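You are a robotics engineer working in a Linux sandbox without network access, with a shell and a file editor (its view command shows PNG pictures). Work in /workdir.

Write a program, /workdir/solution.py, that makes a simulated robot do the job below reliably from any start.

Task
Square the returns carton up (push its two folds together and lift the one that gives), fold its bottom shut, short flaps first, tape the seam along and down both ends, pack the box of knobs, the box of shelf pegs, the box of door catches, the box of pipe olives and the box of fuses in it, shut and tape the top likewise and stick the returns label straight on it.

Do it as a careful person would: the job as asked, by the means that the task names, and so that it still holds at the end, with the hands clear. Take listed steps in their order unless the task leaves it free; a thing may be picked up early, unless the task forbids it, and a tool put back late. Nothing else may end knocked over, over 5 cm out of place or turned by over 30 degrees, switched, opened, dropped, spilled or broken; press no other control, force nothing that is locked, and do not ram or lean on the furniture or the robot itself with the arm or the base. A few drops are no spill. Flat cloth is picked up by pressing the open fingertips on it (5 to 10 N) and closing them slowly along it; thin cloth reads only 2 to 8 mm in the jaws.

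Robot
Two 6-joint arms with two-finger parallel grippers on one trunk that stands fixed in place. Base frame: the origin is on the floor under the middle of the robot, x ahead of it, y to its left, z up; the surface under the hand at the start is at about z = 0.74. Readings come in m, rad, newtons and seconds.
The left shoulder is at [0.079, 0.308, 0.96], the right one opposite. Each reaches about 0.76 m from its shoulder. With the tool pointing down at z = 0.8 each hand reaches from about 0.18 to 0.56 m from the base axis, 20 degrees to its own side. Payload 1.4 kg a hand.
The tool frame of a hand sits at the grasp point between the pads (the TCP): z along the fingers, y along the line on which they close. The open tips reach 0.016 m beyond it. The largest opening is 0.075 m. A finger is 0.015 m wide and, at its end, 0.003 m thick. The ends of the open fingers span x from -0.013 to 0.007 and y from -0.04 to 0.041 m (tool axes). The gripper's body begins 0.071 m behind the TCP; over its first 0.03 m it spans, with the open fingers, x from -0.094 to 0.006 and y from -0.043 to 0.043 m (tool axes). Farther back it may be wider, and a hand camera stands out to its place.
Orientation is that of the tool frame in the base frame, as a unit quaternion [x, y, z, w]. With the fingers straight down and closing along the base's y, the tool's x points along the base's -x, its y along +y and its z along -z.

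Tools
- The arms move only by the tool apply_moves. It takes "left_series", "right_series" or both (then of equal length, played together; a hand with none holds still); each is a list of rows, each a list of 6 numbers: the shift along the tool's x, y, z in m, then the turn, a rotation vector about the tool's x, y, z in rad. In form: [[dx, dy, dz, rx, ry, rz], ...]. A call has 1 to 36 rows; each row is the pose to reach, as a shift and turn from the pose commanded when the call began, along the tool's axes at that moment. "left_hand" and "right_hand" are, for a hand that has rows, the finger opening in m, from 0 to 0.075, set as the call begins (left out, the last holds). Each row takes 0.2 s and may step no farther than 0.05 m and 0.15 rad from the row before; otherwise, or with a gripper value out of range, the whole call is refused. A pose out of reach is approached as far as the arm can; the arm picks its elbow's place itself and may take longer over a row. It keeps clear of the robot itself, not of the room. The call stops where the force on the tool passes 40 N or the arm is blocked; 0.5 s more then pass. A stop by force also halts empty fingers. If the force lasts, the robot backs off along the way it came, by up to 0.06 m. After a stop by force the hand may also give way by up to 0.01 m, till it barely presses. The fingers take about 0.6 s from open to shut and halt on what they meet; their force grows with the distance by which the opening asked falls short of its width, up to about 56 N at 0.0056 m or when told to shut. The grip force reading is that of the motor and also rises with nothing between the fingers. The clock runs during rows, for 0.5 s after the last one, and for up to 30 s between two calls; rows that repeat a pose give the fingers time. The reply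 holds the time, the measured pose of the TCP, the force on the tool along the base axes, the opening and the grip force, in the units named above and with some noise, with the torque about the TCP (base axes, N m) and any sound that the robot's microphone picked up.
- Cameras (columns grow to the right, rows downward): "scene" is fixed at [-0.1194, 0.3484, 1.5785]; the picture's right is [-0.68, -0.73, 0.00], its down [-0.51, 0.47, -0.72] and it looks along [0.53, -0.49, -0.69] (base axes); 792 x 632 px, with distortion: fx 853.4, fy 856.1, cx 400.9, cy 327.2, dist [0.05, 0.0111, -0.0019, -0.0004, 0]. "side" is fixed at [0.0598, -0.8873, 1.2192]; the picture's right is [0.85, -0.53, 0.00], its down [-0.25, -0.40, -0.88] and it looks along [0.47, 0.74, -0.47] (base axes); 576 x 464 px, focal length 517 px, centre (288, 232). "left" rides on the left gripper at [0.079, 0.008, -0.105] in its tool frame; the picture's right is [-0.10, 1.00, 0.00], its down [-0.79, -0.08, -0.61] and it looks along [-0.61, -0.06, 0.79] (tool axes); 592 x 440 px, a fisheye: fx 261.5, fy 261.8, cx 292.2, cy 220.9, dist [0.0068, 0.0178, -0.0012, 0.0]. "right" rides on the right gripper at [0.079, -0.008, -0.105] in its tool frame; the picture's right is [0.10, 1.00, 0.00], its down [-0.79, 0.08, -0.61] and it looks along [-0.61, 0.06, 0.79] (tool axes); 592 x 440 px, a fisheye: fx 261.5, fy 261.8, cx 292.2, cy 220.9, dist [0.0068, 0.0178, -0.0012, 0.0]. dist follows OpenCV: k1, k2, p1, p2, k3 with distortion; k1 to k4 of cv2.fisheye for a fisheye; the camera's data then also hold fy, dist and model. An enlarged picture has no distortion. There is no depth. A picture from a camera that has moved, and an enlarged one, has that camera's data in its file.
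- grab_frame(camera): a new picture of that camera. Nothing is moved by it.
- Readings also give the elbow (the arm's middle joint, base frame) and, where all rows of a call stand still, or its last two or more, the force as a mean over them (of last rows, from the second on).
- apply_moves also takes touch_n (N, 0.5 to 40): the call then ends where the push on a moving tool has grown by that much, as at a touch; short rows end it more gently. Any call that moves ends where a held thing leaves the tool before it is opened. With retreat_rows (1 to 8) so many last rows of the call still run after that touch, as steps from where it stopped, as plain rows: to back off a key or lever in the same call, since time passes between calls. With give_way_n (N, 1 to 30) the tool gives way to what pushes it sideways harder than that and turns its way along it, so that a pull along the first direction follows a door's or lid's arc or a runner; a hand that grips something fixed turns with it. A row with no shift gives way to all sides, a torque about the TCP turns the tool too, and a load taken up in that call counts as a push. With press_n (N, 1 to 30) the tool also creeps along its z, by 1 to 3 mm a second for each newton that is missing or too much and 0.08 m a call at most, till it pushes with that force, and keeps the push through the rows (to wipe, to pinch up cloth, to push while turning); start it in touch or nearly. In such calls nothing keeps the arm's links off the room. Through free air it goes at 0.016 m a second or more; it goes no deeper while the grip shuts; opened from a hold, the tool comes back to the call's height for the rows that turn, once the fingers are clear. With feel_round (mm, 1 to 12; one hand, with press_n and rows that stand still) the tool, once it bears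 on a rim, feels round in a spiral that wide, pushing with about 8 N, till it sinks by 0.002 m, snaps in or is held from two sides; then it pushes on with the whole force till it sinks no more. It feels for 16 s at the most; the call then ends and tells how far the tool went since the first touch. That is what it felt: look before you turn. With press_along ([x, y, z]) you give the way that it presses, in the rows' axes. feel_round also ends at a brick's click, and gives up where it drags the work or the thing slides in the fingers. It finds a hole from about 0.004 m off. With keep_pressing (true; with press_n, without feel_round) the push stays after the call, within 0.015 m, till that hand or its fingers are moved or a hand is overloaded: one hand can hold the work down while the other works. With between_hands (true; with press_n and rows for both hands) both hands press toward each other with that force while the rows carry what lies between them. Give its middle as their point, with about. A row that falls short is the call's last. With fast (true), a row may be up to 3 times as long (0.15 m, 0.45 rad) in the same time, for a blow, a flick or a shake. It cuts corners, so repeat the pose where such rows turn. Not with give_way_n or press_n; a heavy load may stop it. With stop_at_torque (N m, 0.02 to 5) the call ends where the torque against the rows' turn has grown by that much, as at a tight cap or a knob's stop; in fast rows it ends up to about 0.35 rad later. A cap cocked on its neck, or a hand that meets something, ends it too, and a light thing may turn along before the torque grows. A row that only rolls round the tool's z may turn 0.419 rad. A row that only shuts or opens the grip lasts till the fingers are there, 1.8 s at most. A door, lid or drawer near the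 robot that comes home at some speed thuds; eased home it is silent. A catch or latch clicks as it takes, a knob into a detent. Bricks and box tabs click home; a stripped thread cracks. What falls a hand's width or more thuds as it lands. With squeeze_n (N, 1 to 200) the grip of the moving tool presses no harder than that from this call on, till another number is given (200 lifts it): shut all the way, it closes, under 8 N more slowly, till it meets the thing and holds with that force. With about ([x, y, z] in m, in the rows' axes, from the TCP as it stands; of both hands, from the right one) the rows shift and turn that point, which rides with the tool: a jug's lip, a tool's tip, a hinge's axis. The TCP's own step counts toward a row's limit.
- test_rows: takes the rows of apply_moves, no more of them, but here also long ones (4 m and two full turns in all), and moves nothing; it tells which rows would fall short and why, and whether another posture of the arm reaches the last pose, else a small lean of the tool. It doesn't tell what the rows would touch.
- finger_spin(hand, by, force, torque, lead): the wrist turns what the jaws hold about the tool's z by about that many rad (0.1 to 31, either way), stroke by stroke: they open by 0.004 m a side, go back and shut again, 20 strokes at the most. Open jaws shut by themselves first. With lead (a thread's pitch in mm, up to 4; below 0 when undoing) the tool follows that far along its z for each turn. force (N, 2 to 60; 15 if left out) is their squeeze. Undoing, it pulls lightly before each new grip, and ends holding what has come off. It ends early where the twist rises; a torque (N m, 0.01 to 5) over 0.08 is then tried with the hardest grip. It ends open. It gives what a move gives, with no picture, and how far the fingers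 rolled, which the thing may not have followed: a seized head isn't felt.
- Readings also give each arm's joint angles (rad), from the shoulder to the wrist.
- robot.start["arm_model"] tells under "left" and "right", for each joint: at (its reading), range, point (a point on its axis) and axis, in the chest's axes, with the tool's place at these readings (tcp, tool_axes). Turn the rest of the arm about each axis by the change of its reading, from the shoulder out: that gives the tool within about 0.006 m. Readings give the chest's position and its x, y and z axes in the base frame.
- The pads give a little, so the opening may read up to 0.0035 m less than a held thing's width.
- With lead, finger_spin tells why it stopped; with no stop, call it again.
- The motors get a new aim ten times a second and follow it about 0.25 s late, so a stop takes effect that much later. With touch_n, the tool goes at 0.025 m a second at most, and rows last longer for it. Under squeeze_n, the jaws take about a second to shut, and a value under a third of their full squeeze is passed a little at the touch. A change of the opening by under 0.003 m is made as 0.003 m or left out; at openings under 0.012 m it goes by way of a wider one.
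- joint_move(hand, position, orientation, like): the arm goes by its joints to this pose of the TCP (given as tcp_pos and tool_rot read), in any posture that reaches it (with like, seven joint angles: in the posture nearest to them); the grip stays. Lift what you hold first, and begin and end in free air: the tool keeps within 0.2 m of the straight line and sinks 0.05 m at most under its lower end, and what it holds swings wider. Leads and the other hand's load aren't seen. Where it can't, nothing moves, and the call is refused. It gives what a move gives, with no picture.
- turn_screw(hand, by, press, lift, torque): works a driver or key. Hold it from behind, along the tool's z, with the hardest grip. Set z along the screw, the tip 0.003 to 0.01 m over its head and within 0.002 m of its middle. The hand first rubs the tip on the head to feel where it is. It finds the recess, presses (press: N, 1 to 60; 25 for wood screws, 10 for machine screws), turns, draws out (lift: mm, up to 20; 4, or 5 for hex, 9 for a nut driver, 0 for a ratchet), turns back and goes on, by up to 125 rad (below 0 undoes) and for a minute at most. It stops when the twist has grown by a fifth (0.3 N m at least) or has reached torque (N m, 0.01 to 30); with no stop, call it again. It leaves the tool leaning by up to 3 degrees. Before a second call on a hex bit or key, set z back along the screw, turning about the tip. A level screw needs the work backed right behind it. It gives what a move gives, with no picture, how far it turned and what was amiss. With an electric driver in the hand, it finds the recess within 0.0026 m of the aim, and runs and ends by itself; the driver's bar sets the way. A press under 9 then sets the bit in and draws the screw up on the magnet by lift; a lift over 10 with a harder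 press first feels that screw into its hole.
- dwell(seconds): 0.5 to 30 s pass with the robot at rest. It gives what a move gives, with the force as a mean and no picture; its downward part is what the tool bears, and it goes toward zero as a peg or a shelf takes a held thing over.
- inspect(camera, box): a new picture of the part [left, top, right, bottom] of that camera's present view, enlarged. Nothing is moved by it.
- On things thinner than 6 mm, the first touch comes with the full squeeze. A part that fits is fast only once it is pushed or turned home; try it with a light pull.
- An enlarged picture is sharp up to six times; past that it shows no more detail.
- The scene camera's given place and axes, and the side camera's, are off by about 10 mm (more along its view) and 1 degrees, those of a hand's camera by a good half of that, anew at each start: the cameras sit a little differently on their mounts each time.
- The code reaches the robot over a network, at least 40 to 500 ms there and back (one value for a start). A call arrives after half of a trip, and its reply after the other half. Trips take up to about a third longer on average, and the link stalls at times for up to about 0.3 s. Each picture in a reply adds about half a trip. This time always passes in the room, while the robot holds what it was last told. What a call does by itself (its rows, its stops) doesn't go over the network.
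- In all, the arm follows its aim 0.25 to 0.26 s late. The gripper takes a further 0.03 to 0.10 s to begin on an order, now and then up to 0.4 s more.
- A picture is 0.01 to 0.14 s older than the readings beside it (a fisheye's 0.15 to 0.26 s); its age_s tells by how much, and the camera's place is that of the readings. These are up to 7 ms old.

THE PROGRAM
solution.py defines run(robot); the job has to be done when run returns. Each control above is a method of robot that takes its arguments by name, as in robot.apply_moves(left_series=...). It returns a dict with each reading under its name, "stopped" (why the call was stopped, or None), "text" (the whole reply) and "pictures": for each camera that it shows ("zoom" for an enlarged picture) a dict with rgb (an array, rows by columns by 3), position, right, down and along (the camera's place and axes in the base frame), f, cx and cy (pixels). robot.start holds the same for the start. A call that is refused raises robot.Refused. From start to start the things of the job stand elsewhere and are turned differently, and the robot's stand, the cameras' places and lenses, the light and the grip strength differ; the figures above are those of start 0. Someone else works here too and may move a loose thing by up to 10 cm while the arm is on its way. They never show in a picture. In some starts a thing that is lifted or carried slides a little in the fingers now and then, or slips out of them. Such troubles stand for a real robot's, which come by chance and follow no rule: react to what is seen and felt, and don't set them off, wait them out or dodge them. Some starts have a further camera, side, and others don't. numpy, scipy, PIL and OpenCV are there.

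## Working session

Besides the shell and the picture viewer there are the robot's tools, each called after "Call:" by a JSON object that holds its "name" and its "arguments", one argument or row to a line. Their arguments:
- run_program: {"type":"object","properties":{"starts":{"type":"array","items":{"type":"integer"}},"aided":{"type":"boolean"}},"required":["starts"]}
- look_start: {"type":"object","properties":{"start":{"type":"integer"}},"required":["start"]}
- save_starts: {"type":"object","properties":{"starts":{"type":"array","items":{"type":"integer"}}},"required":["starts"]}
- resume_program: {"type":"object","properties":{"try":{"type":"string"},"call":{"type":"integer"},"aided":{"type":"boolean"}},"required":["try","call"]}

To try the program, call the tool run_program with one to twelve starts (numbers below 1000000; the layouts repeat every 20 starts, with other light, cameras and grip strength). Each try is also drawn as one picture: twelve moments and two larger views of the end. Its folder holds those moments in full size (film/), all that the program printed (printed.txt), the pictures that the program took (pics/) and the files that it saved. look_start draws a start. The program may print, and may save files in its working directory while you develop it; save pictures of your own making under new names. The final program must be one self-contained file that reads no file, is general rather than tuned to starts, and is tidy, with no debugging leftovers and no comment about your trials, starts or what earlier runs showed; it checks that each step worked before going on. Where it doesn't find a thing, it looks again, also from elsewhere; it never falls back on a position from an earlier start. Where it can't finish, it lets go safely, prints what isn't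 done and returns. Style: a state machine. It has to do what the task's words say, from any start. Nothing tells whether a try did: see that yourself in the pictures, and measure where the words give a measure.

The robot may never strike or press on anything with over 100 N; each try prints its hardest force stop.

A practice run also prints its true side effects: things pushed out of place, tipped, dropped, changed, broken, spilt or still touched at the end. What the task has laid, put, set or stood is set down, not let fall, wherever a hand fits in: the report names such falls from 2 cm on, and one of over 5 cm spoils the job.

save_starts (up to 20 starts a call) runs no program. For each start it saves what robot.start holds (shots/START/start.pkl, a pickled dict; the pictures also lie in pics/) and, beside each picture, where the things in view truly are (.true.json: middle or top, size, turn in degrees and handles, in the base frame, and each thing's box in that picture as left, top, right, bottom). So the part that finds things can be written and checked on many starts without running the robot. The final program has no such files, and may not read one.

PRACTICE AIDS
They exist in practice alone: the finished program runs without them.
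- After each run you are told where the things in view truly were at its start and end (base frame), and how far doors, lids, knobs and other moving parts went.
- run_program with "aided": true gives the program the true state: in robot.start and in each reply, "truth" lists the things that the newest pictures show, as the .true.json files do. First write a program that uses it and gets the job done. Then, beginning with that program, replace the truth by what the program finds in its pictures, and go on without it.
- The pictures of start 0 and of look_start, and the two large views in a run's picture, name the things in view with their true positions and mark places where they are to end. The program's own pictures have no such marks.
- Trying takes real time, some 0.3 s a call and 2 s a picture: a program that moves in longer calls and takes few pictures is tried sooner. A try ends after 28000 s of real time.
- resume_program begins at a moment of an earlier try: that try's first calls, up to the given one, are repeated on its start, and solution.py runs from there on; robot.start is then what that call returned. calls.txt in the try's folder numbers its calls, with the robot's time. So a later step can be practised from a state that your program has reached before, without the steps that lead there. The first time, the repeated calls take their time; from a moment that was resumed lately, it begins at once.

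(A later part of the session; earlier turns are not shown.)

```bash
cd /workdir; wc -l src/*.py
```

```text
   315 src/a_geom.py
   114 src/b_room.py
   287 src/c_motion.py
   276 src/d_things.py
   260 src/e_sight.py
   209 src/f_eyes.py
   322 src/g_bench.py
   128 src/h_survey.py
   261 src/i_boxes.py
   501 src/j_carton.py
   333 src/k_tape.py
   121 src/l_label.py
   125 src/m_job.py
    84 src/z_dev.py
  3336 total
```

```bash
cd /workdir; cat src/k_tape.py
```

```text
# ----------------------------------------------------------------------------
# Taping. The right hand draws the gun over the carton from its +x end to its -x end, the handle leading,
# while the left hand holds the flaps and the carton down.
# ----------------------------------------------------------------------------
AT_END, ON_TOP, DOWN_THE_END = END + ROLLER, LID + ROLLER, LID - 0.052
HOLDING, STEADYING, BRACED = vec(2, 0, -15), vec(0, -2.5, -13), vec(-2, -1.5, -14)


def handle_grip(place, lean, side, cant=0.0):
    """The tool in the gun's frame, leaning toward the roller and canted round the handle.
    Its camera is on the roller's side, or (-1) on the other."""
    R = rot(X, cant) @ axes(vec(np.sin(lean), 0, -np.cos(lean)), x=times(side, X))
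    return pose(vec(place, HANDLE[1], 0.008 * np.abs(cant) - 0.002), R)


HANDLE_OPENING = 0.054
WORKING_GRIP = handle_grip(-0.19, rad(22), 1)


def gun_at(carton, x, z, tilt):
    """The gun with its roller at a place in the plane of the seam, its handle raised by some angle (degrees)."""
    ahead = vec(np.cos(rad(tilt)), 0, -np.sin(rad(tilt)))
    side = vec(np.sin(rad(tilt)), 0, np.cos(rad(tilt)))
    return carton.T @ pose(vec(x, 0, z), columns(ahead, side, np.cross(ahead, side)))


def gun_way(first, last):
    """Places, tilts and pushes of the gun: up the first end, along the top, over the edge, down the other end,
    the cut, and away."""
    x = vec(AT_END, AT_END, 0.075, 0, ROLLER - END, -END, -AT_END - 0.012, -AT_END, -AT_END, -AT_END - 0.03)
    z = vec(DOWN_THE_END, LID, *[ON_TOP] * 3, ON_TOP + 0.008, ON_TOP, *[DOWN_THE_END] * 3)
    tilt = vec(first, first, first - 20, (first + last) / 2 - 10, last + 10, last, last, last, 60, 55)
    return x, z, tilt, vec((-6, -6, 0, 0, 0, 0, 0, 6, 5, 0), 0, (0, 0, -7, -7, -7, 0, 0, 0, 0, 0))


class Taping(Folding):
    def rate_handle(self, poses):
        """How well the right hand can come down on the lying gun in each of some poses."""
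        return self.rate("right", chained(over(poses, 0.07), poses), HANDLE_OPENING, ("table", GUN), gripped=self.room["table"])

    def shift_gun(self, places, worth):
        """Carries the gun close over the table, in whatever grip serves, to the best of some places."""
        def way(place, share):
            return between(self.things[GUN].T @ pose(HANDLE), place @ pose(HANDLE), share) @ pose(-HANDLE)

        place, lean, side, cant = choices((-0.195, -0.235, -0.275), rad([-22, -10, 0, 10, 22, 34, 46]), (1, -1), rad([0, -12, -26, -40]))
        grips, gun, arm = handle_grip(place, lean, side, cant), self.things[GUN], self.arms["right"]
        picks = self.rate_handle(gun.T @ grips)
        picks[gaps_of(arm.balls(arm.linkage.inverse(gun.T @ grips[:, 0])[0], 0.02), [], gripped=gun.bounds()) < -0.008] = -1
        ease = np.minimum(picks, 0.01) + (0.2 * place + 0.05 * cant - 0.015 * np.abs(lean))[:, 0]
        plans = [(-1,)]
        for i in [i for i in np.argsort(-ease) if picks[i] > 0.003]:
            room = np.minimum(self.rate_handle(places[:, None] @ grips[i]),
                              self.rate("right", way(places[:, None], vec(0.25, 0.5, 0.75)) @ grips[i], 0.02, ("table", GUN)))
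            score = np.where(room > 0.003, ease[i] + np.minimum(room, 0.012) + worth + 1, -1)
            if score.max(initial=-1) > 0:
                plans.append((score.max(), i, np.argmax(score)))
            if len(plans) > 8:
                break
        _, i, k = plans[best(np.array([plan[0] for plan in plans]), "shift the gun")]
        note("  gun to", origin(places[k]).round(3), deg(yaw_of(axis(places[k], 0))).round(), place[i], deg(lean[i]), side[i], deg(cant[i]))  # DEV
        self.grasp("right", GUN, grips[i, 0], HANDLE_OPENING)
        poses = raised(way(places[k], np.linspace(0, 1, 9)) @ grips[i, 0], 0.012)
        self.move({"right": poses}, speed=0.08, turn=0.5, hold=1)
        self.leave("right", places[k], HANDLE_OPENING)

    def gun_places(self, reach, turns):
        """Free places for the gun round the one where it was found, and how far they are from that."""
        line = np.linspace(-reach, reach, 15 if reach > 0.03 else 5)
        dx, dy, turn = choices(line, line, turns)
        middle = self.taken_from.get(GUN, self.things[GUN].T) @ pose(GUN_MIDDLE)
        places = (shifted(middle, vec(dx, dy, 0)) @ pose(R=rot(Z, turn)) @ pose(-GUN_MIDDLE))[:, 0]
        zone = [block(site, LENGTH + 0.3, WIDTH + 0.15, 0.3) for site in (self.bottom_site, self.top_site) if reach > 0.03]
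        free = self.free_places(self.things[GUN], places, 0.015, [GUN], zone)
        return places[free], (np.hypot(dx, dy) + 0.08 * np.abs(turn))[free, 0]

    def resting_places(self):
        """Places where the gun can be taken and laid down in the working grip."""
        places, far = self.gun_places(0.22, rad(np.arange(0, 101, 10)))
        room = self.rate_handle(places[:, None] @ WORKING_GRIP)
        return places[room > 0.008], (np.minimum(room, 0.018) - 0.1 * far)[room > 0.008]

    def take_gun(self):
        for _ in range(3):
            if self.rate_handle(self.things[GUN].T @ WORKING_GRIP[None, None])[0] < 0.004:
                self.shift_gun(*self.resting_places())
        self.pick("right", GUN, WORKING_GRIP, HANDLE_OPENING)

    def lay_gun(self):
        places, worth = self.resting_places()
        self.put("right", places[best(worth + 1, "lay the gun down")], HANDLE_OPENING)

    def stow_gun(self):
        """Puts the gun back as it was found."""
        for _ in range(3):
            distance, angle = gap(self.things[GUN].T @ pose(GUN_MIDDLE), self.taken_from[GUN] @ pose(GUN_MIDDLE))
            if distance < 0.026 and angle < rad(14):
                return
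            places, far = self.gun_places(0.014, rad([-8, -4, 0, 4, 8]))
            self.shift_gun(places, -0.6 * far)
        raise Trouble("the gun isn't back in its place")

    def plan_taping(self, carton):
        """The gun's tilts at the two ends, and the left hand's holds: across the seam, beside it, and behind the gun.
        The last has to be near the middle, or the gun would spin the carton round it."""
        shut, right, left = carton.folded(range(4), SHUT), self.arms["right"], self.arms["left"]
        balls = Gun().balls()
        held = np.column_stack([at(inv(WORKING_GRIP), balls[:, :3]), balls[:, 3]])
        first, last = choices((95, 100, 105, 110), (20, 25, 30, 35))
        x, z, tilt, push = gun_way(first[:, 0], last[:, 0])
        poses = gun_at(carton, x, z, tilt) @ WORKING_GRIP
        wrench = Path(poses, np.tile(along(carton.T, push), (len(poses), 1)), origin(inv(WORKING_GRIP))).wrench.reshape(len(poses), -1, 6)
        room = self.rate("right", poses, 0.02, ["carton", GUN], touched=shut.blocks(), held=held, wrench=wrench)
        k = int(np.argmax(np.minimum(room, 0.015) - 0.0002 * (np.abs(first - 105) + np.abs(last - 30))[:, 0]))
        postures = right.bearing(poses[k], wrench[k])
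        (middles, radii), (commanded, _) = (right.linkage.balls(Q, 0.02, held) for Q in postures)

        def hold(poses, width, force, stages, cost, **exempt):
            """The robot keeps the arms apart as they are commanded, which is well ahead of where they press."""
            other = middles[stages].reshape(-1, 3), np.tile(radii, len(middles[stages]))
            wrench = np.append(along(carton.T, force), NOWHERE)
            room = np.minimum(self.rate("left", chained(raised(poses, 0.073), poses), width, ["carton", GUN], other=other, **exempt),
                              self.rate("left", poses, width, list(self.room), wrench=wrench))
            told = left.bearing(poses[:, 0], wrench)[1]
            strain = left.strain(poses[:, 0], told)
            room, fine = np.minimum(room, 0.13 - 0.11 * strain), room > -0.01
            P, sizes = left.balls(told[fine])
            arms = off_balls(P[:, :BODY.start], sizes[:BODY.start], commanded[stages, :FINGERS.stop].reshape(-1, 3),
                             np.tile(radii[:FINGERS.stop], len(middles[stages])))
            room[fine] = np.minimum(room[fine], arms - 0.016)
            i = int(np.argmax(2 * np.minimum(room, 0.016) - 0.014 * strain - cost[:, 0] + self.whim(len(cost))))
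            return room[i], inv(carton.T) @ poses[i, 0]

        x, lean, tip, turn, face = choices((-0.01, -0.03, -0.05, -0.07), rad(np.arange(0, 46, 5)), rad([-8, 0, 8]), rad([-15, 0, 15]), (0, math.pi))
        across = hold(carton.T @ tip_at(vec(x, 0, LID), rot(X, tip) @ aimed(turn, lean, face)), OPEN, 1.2 * HOLDING, slice(3),
                      0.05 * np.abs(x + 0.03) + 0.02 * np.abs(tip) + 0.015 * np.abs(turn), gripped=shut.blocks())
        x, yaw, lean, roll = choices((-0.1, -0.08, -0.06, -0.04, -0.02), rad(np.arange(-130, -19, 10)),
                                     rad(np.arange(30, 73, 7)), rad(np.arange(-180, 180, 30)))
        beside = hold(tip_at(at(carton.T, vec(x, 0.064, LID)), aimed(yaw, lean, roll)), 0, STEADYING, slice(2, 7),
                      0.1 * np.abs(x + 0.04), touched=shut.blocks())
        x, y, yaw, lean, roll = choices((-0.07, -0.05, -0.03), (0.012, 0.03, 0.048), rad(np.arange(-140, -59, 10)),
                                        rad(np.arange(35, 71, 7)), rad(np.arange(-180, 180, 30)))
        behind = hold(tip_at(at(carton.T, vec(x, y, LID)), aimed(yaw, lean, roll)), 0, BRACED, slice(6, None),
                      0.15 * np.abs(x + 0.03) + 0.4 * y, touched=shut.blocks())
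        rooms, holds = zip(across, beside, behind)
        note("  taping", first[k], last[k], room[k].round(3), *(f"| {r:.3f} {at(T, TIP)[:2].round(3)} {axis(T, 2).round(2)}" for r, T in zip(rooms, holds)))  # DEV
        return min(room[k], *rooms), (first[k, 0], last[k, 0]), holds

    def hold_flaps(self, hold):
        """Presses both long flaps down with the open left hand, then narrows it to the seam."""
        self.travel({"left": raised(self.carton.T @ hold, 0.072)}, {"left": OPEN}, margin=0.015)
        self.confirm_carton(["left"])
        T, push = self.carton.T @ hold, along(self.carton.T, HOLDING)
        self.move({"left": raised(T, 0.066)})
        self.settle("left")
        self.move({"left": Path(raised(T, vec(0.045, 0.02, 0)), times(vec(0.13, 0.67, 1.2), push))}, speed=0.06)
        if self.off_course("left")[2] > 0.018:
            raise Trouble("the flaps haven't gone down")
        self.eyes.expect(self.carton.folded(range(4), SHUT), carton_doubt(0.006, 0.04, 0.03, dict.fromkeys(LONG, 0.05)))
        self.watch(["left"])
        aside = abs(at(inv(self.carton.T) @ self.arms["left"].now, TIP)[1])
        note("  hold aside", round(aside, 4))  # DEV
        if aside > 0.016:
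            raise Trouble("the left hand has slid off the seam")
        self.move({"left": Path(T, push)}, grip={"left": 0.028 + 1.6 * aside}, hold=3)
        self.eyes.expect(self.carton.folded(range(4), SHUT), carton_doubt(0.004, 0.03, 0.02))

    def gauge_gun(self):
        """Looks at the gun in the hand, for where its roller is."""
        name, grip, width = self.holding["right"]
        tool = self.arms["right"].now
        gun = HeldGun(tool, grip)
        views = self.views(corners(gun.bounds()))
        for view in views:
            view.screen = view.screen[:-len(self.arms["right"].held)]
        fit = self.eyes.refine(gun, views, vec(0.003, 0.001, 0.003, 0.01, 0.05, 0.01), self.screens(), starts=(30, 4, 1))
        self.show("gauge", views, fit)  # DEV
        note("  roller in hand off by", (1000 * at(inv(gun.T), origin(fit.thing.T))).round(1))  # DEV
        if fit.share > 0.4:
            self.holding["right"] = name, inv(fit.thing.T) @ tool, width

    def roller(self):
        """Where the gun's roller is, in the carton's frame."""
        p = origin(inv(self.carton.T) @ self.arms["right"].now @ inv(self.holding["right"][1]))
        note("    roller", (1000 * p).round(), self.heard.count("rip"), "snap" in self.heard)  # DEV
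        return p

    def draw(self, x, z, tilt, push=NOWHERE, speed=0.04, lead=NOWHERE, brace=None, hold=0):
        """Takes the roller through some places with some push, and has the left hand change its own to brace."""
        grip = self.holding["right"][1]
        poses = shifted(gun_at(self.carton, np.atleast_1d(x), z, np.asarray(tilt, float)) @ grip, along(self.carton.T, lead))
        paths = {"right": Path(poses, along(self.carton.T, push), origin(inv(grip)))}
        if brace is not None:
            paths["left"] = Path(self.arms["left"].goal, along(self.carton.T, brace))
        self.move(paths, speed, 0.45, hold=hold)
        self.check_hold("right")

    def roll_end(self, end, start, stop, tilt, brace):
        """Rolls up or down an end of the carton; again, if the roller slips over the edge or too little tape
        is heard to come off. Gives the roller's distance along the carton."""
        for attempt, force in enumerate((6, 6.5, 7)):
            self.heard = []
            self.draw(end * (AT_END + 0.012), start, tilt, speed=0.06)
            self.settle("right")
            self.draw(end * (AT_END - 0.006), start, tilt)
            x, lead = self.roller()[0], NOWHERE
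            for share in (0.5, 1):
                self.draw(x, start, tilt, -end * share * force * X, 0.08, lead, brace)
                there = self.roller()
                lead = -min(2 * max(there[2] - start, 0), 0.025) * Z
                if abs(there[0] - x) > 0.02:
                    start -= 0.005 * (start > stop)
                    break
            else:
                self.draw(x, stop, tilt, -end * force * X, lead=lead * (start < stop), hold=1)
                there = self.roller()
                if abs(there[0] - x) < 0.02 and (self.heard.count("rip") >= 2 or attempt):
                    return x
            clear = there[2] + 0.012 * (there[2] > LID)
            self.draw(vec(there[0], end * (AT_END + 0.012)), clear, tilt, speed=0.08)
            self.eyes.loosen(carton_doubt(0.005, 0.05))
            self.watch(["left"])
        raise Trouble("the roller doesn't stay on the carton's end")

    def roll_top(self, start, places, z, tilts, lead=NOWHERE):
        """Presses the roller on the seam, rolls it from place to place, steering by where it has got to,
        and eases it off."""
        self.draw(start, z, np.interp(start, *tilts), vec(-1, 0, -8), 0.08, lead * Y, hold=1)
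        for x in places:
            self.draw(x, z, np.interp(x, *tilts), -7.5 * Z, 0.05, lead)
            there = self.roller()
            lead = np.clip(lead + (vec(x, 0, 0) - there) * (0.8, 0.6, 0), -0.02, 0.02)
            if abs(there[0] - x) > 0.045 or abs(there[1]) > 0.03 or there[2] < z - 0.025:
                raise Trouble("the roller has left the seam")
        self.draw(there[0], z, np.interp(x, *tilts), speed=0.08)
        return lead

    def start_strip(self, first, on_top):
        """Tapes up the first end and over the edge. Gives the roller's height on the top, and its lead there."""
        self.gauge_gun()
        self.watch()
        x = self.roll_end(1, DOWN_THE_END, LID - 0.012, first, HOLDING + 0.5 * X)
        self.draw(x, self.roller()[2], first, speed=0.08, brace=HOLDING - X)
        self.heard = []
        self.draw(vec(x + 0.004, x, END - 0.012), vec(LID, LID + 0.026, LID + 0.022), first - vec(0, 5, 10), speed=0.06)
        self.settle("right")
        self.draw(END - 0.012, ON_TOP - 0.006, first - 10)
        z = min(self.roller()[2], ON_TOP - 0.002)
        lead = self.roll_top(END - 0.012, (0.085, 0.062), z, on_top)
        if "rip" not in self.heard:
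            raise Trouble("no tape comes off on the seam")
        return z, lead

    def tape(self):
        """One strip: up the first end, along the seam, down the other end, and the cut."""
        if "right" not in self.holding:
            self.watch()
            if self.tries[self.state] % 2 == 0 or self.plan_taping(self.carton)[0] < 0.002:
                self.centre()
            self.take_gun()
        score, (first, last), (across, beside, behind) = self.plan_taping(self.carton)
        best(np.array([score + 0.006]), "tape the carton where it stands")
        xs, zs, tilts, _ = gun_way(first, last)
        self.approach("right", gun_at(self.carton, xs[:3] + vec(0.035, 0, 0), zs[:3], tilts[:3]) @ WORKING_GRIP, margin=0.018)
        unheld, on_top = self.carton, (xs[4:0:-1], tilts[4:0:-1])
        try:
            self.hold_flaps(across)
            z, lead = self.start_strip(first, on_top)
        except Trouble:
            self.eyes.expect(unheld.placed(self.carton.T), carton_doubt(0.004, 0.03))
            raise
        self.shift_hold(beside)
        self.roll_top(self.roller()[0] + 0.005, (0.025, -0.015, -0.055, -0.085, -0.1, xs[4]), z, on_top, lead)
        self.draw(xs[5:7], z + vec(0.008, 0), last, speed=0.06)
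        self.shift_hold(behind)
        x = self.roll_end(-1, z - 0.023, DOWN_THE_END, last, BRACED)
        self.cut(x)
        self.draw(x - vec(0, 0.03), DOWN_THE_END, 55, speed=0.08, brace=STEADYING)
        self.lift_left()
        self.stand_back(["left"])
        self.draw(x - 0.035, LID + 0.04, 55, speed=0.12)
        self.lay_gun()

    def lift_left(self):
        T = self.arms["left"].now
        self.move({"left": chained(T, raised(T, 0.055))}, speed=0.12)

    def shift_hold(self, hold):
        """Takes the left hand off the carton and presses it down elsewhere with a fingertip."""
        self.lift_left()
        self.travel({"left": raised(self.carton.T @ hold, 0.035)}, {"left": 0}, margin=0.012)
        self.eyes.loosen(carton_doubt(0.004, 0.04, flaps=dict.fromkeys(LONG, 0.06)))
        self.watch(["left"])
        T = self.carton.T @ hold
        self.move({"left": Path(chained(raised(T, 0.02), T, T), times(vec(0, 0, 1), along(self.carton.T, STEADYING)))}, speed=0.08)

    def cut(self, x):
        """Tilts the gun against the end till its blade is heard to part the tape."""
        self.heard = []
        for tilt, force in ((45, 4), (56, 5), (66, 6), (75, 6)):
            there = self.roller()[0]
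            if "snap" in self.heard:
                return
            if there > x + 0.03:
                raise Trouble("the roller has slipped off the carton's end")
            self.draw(there, DOWN_THE_END, tilt, force * X, speed=0.05)

    def taped_share(self, line, hand, normal):
        """How much of a line on the carton shows tape: it has another colour than the card beside it, or a glare."""
        P = at(self.carton.T, line[:, None, None] + times([(-0.01, -0.014, -0.037, -0.046), (0.01, 0.014, 0.037, 0.046)], Y) + 0.002 * normal)
        self.face(hand, P[::4, 0, 0], along(self.carton.T, normal), 0.7)
        view = self.eyes.take(hand)
        tones, seen = view.sample(P, self.carton.blocks())
        more = tones[:, :, :2].mean(2) - tones[:, :, 2:].mean(2)
        more[..., 0] = 0.5 * np.maximum(more[..., 0], 0)
        seen = seen.all(2)
        shown = (norm(more) * seen).sum(1) > 0.1 * seen.sum(1)
        note("  tape", "".join("?" if not s.any() else str(int(np.clip(30 * m[s].mean(), 0, 9))) for m, s in zip(norm(more), seen)))  # DEV
        im = view.rgb.copy(); [cv2.circle(im, tuple(p.round().astype(int).tolist()), 1, (0, 255, 0), -1) for p in view.project(P[::3]).reshape(-1, 2)]; cv2.imwrite(f"see/{self.calls():04d}_tape.jpg", im[:, :, ::-1])  # DEV
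        return shown[seen.any(1)].mean() if seen.any() else 0.0

    def check_tape(self):
        self.eyes.loosen(carton_doubt(0.006, 0.05, flaps=dict.fromkeys(LONG, 0.04)))
        self.watch()
        if self.least(LONG) < 70:
            return False
        self.eyes.carton = self.carton.folded(range(4), SHUT)
        down = LID - np.arange(0.006, 0.034, 0.003)
        return (self.taped_share(vec(np.arange(0.006 - END, END - 0.005, 0.004), 0, LID), "right", Z) > 0.92
                and self.taped_share(vec(END, 0, down), "right", X) > 0.75
                and self.taped_share(vec(-END, 0, down), "left", -X) > 0.75)
```

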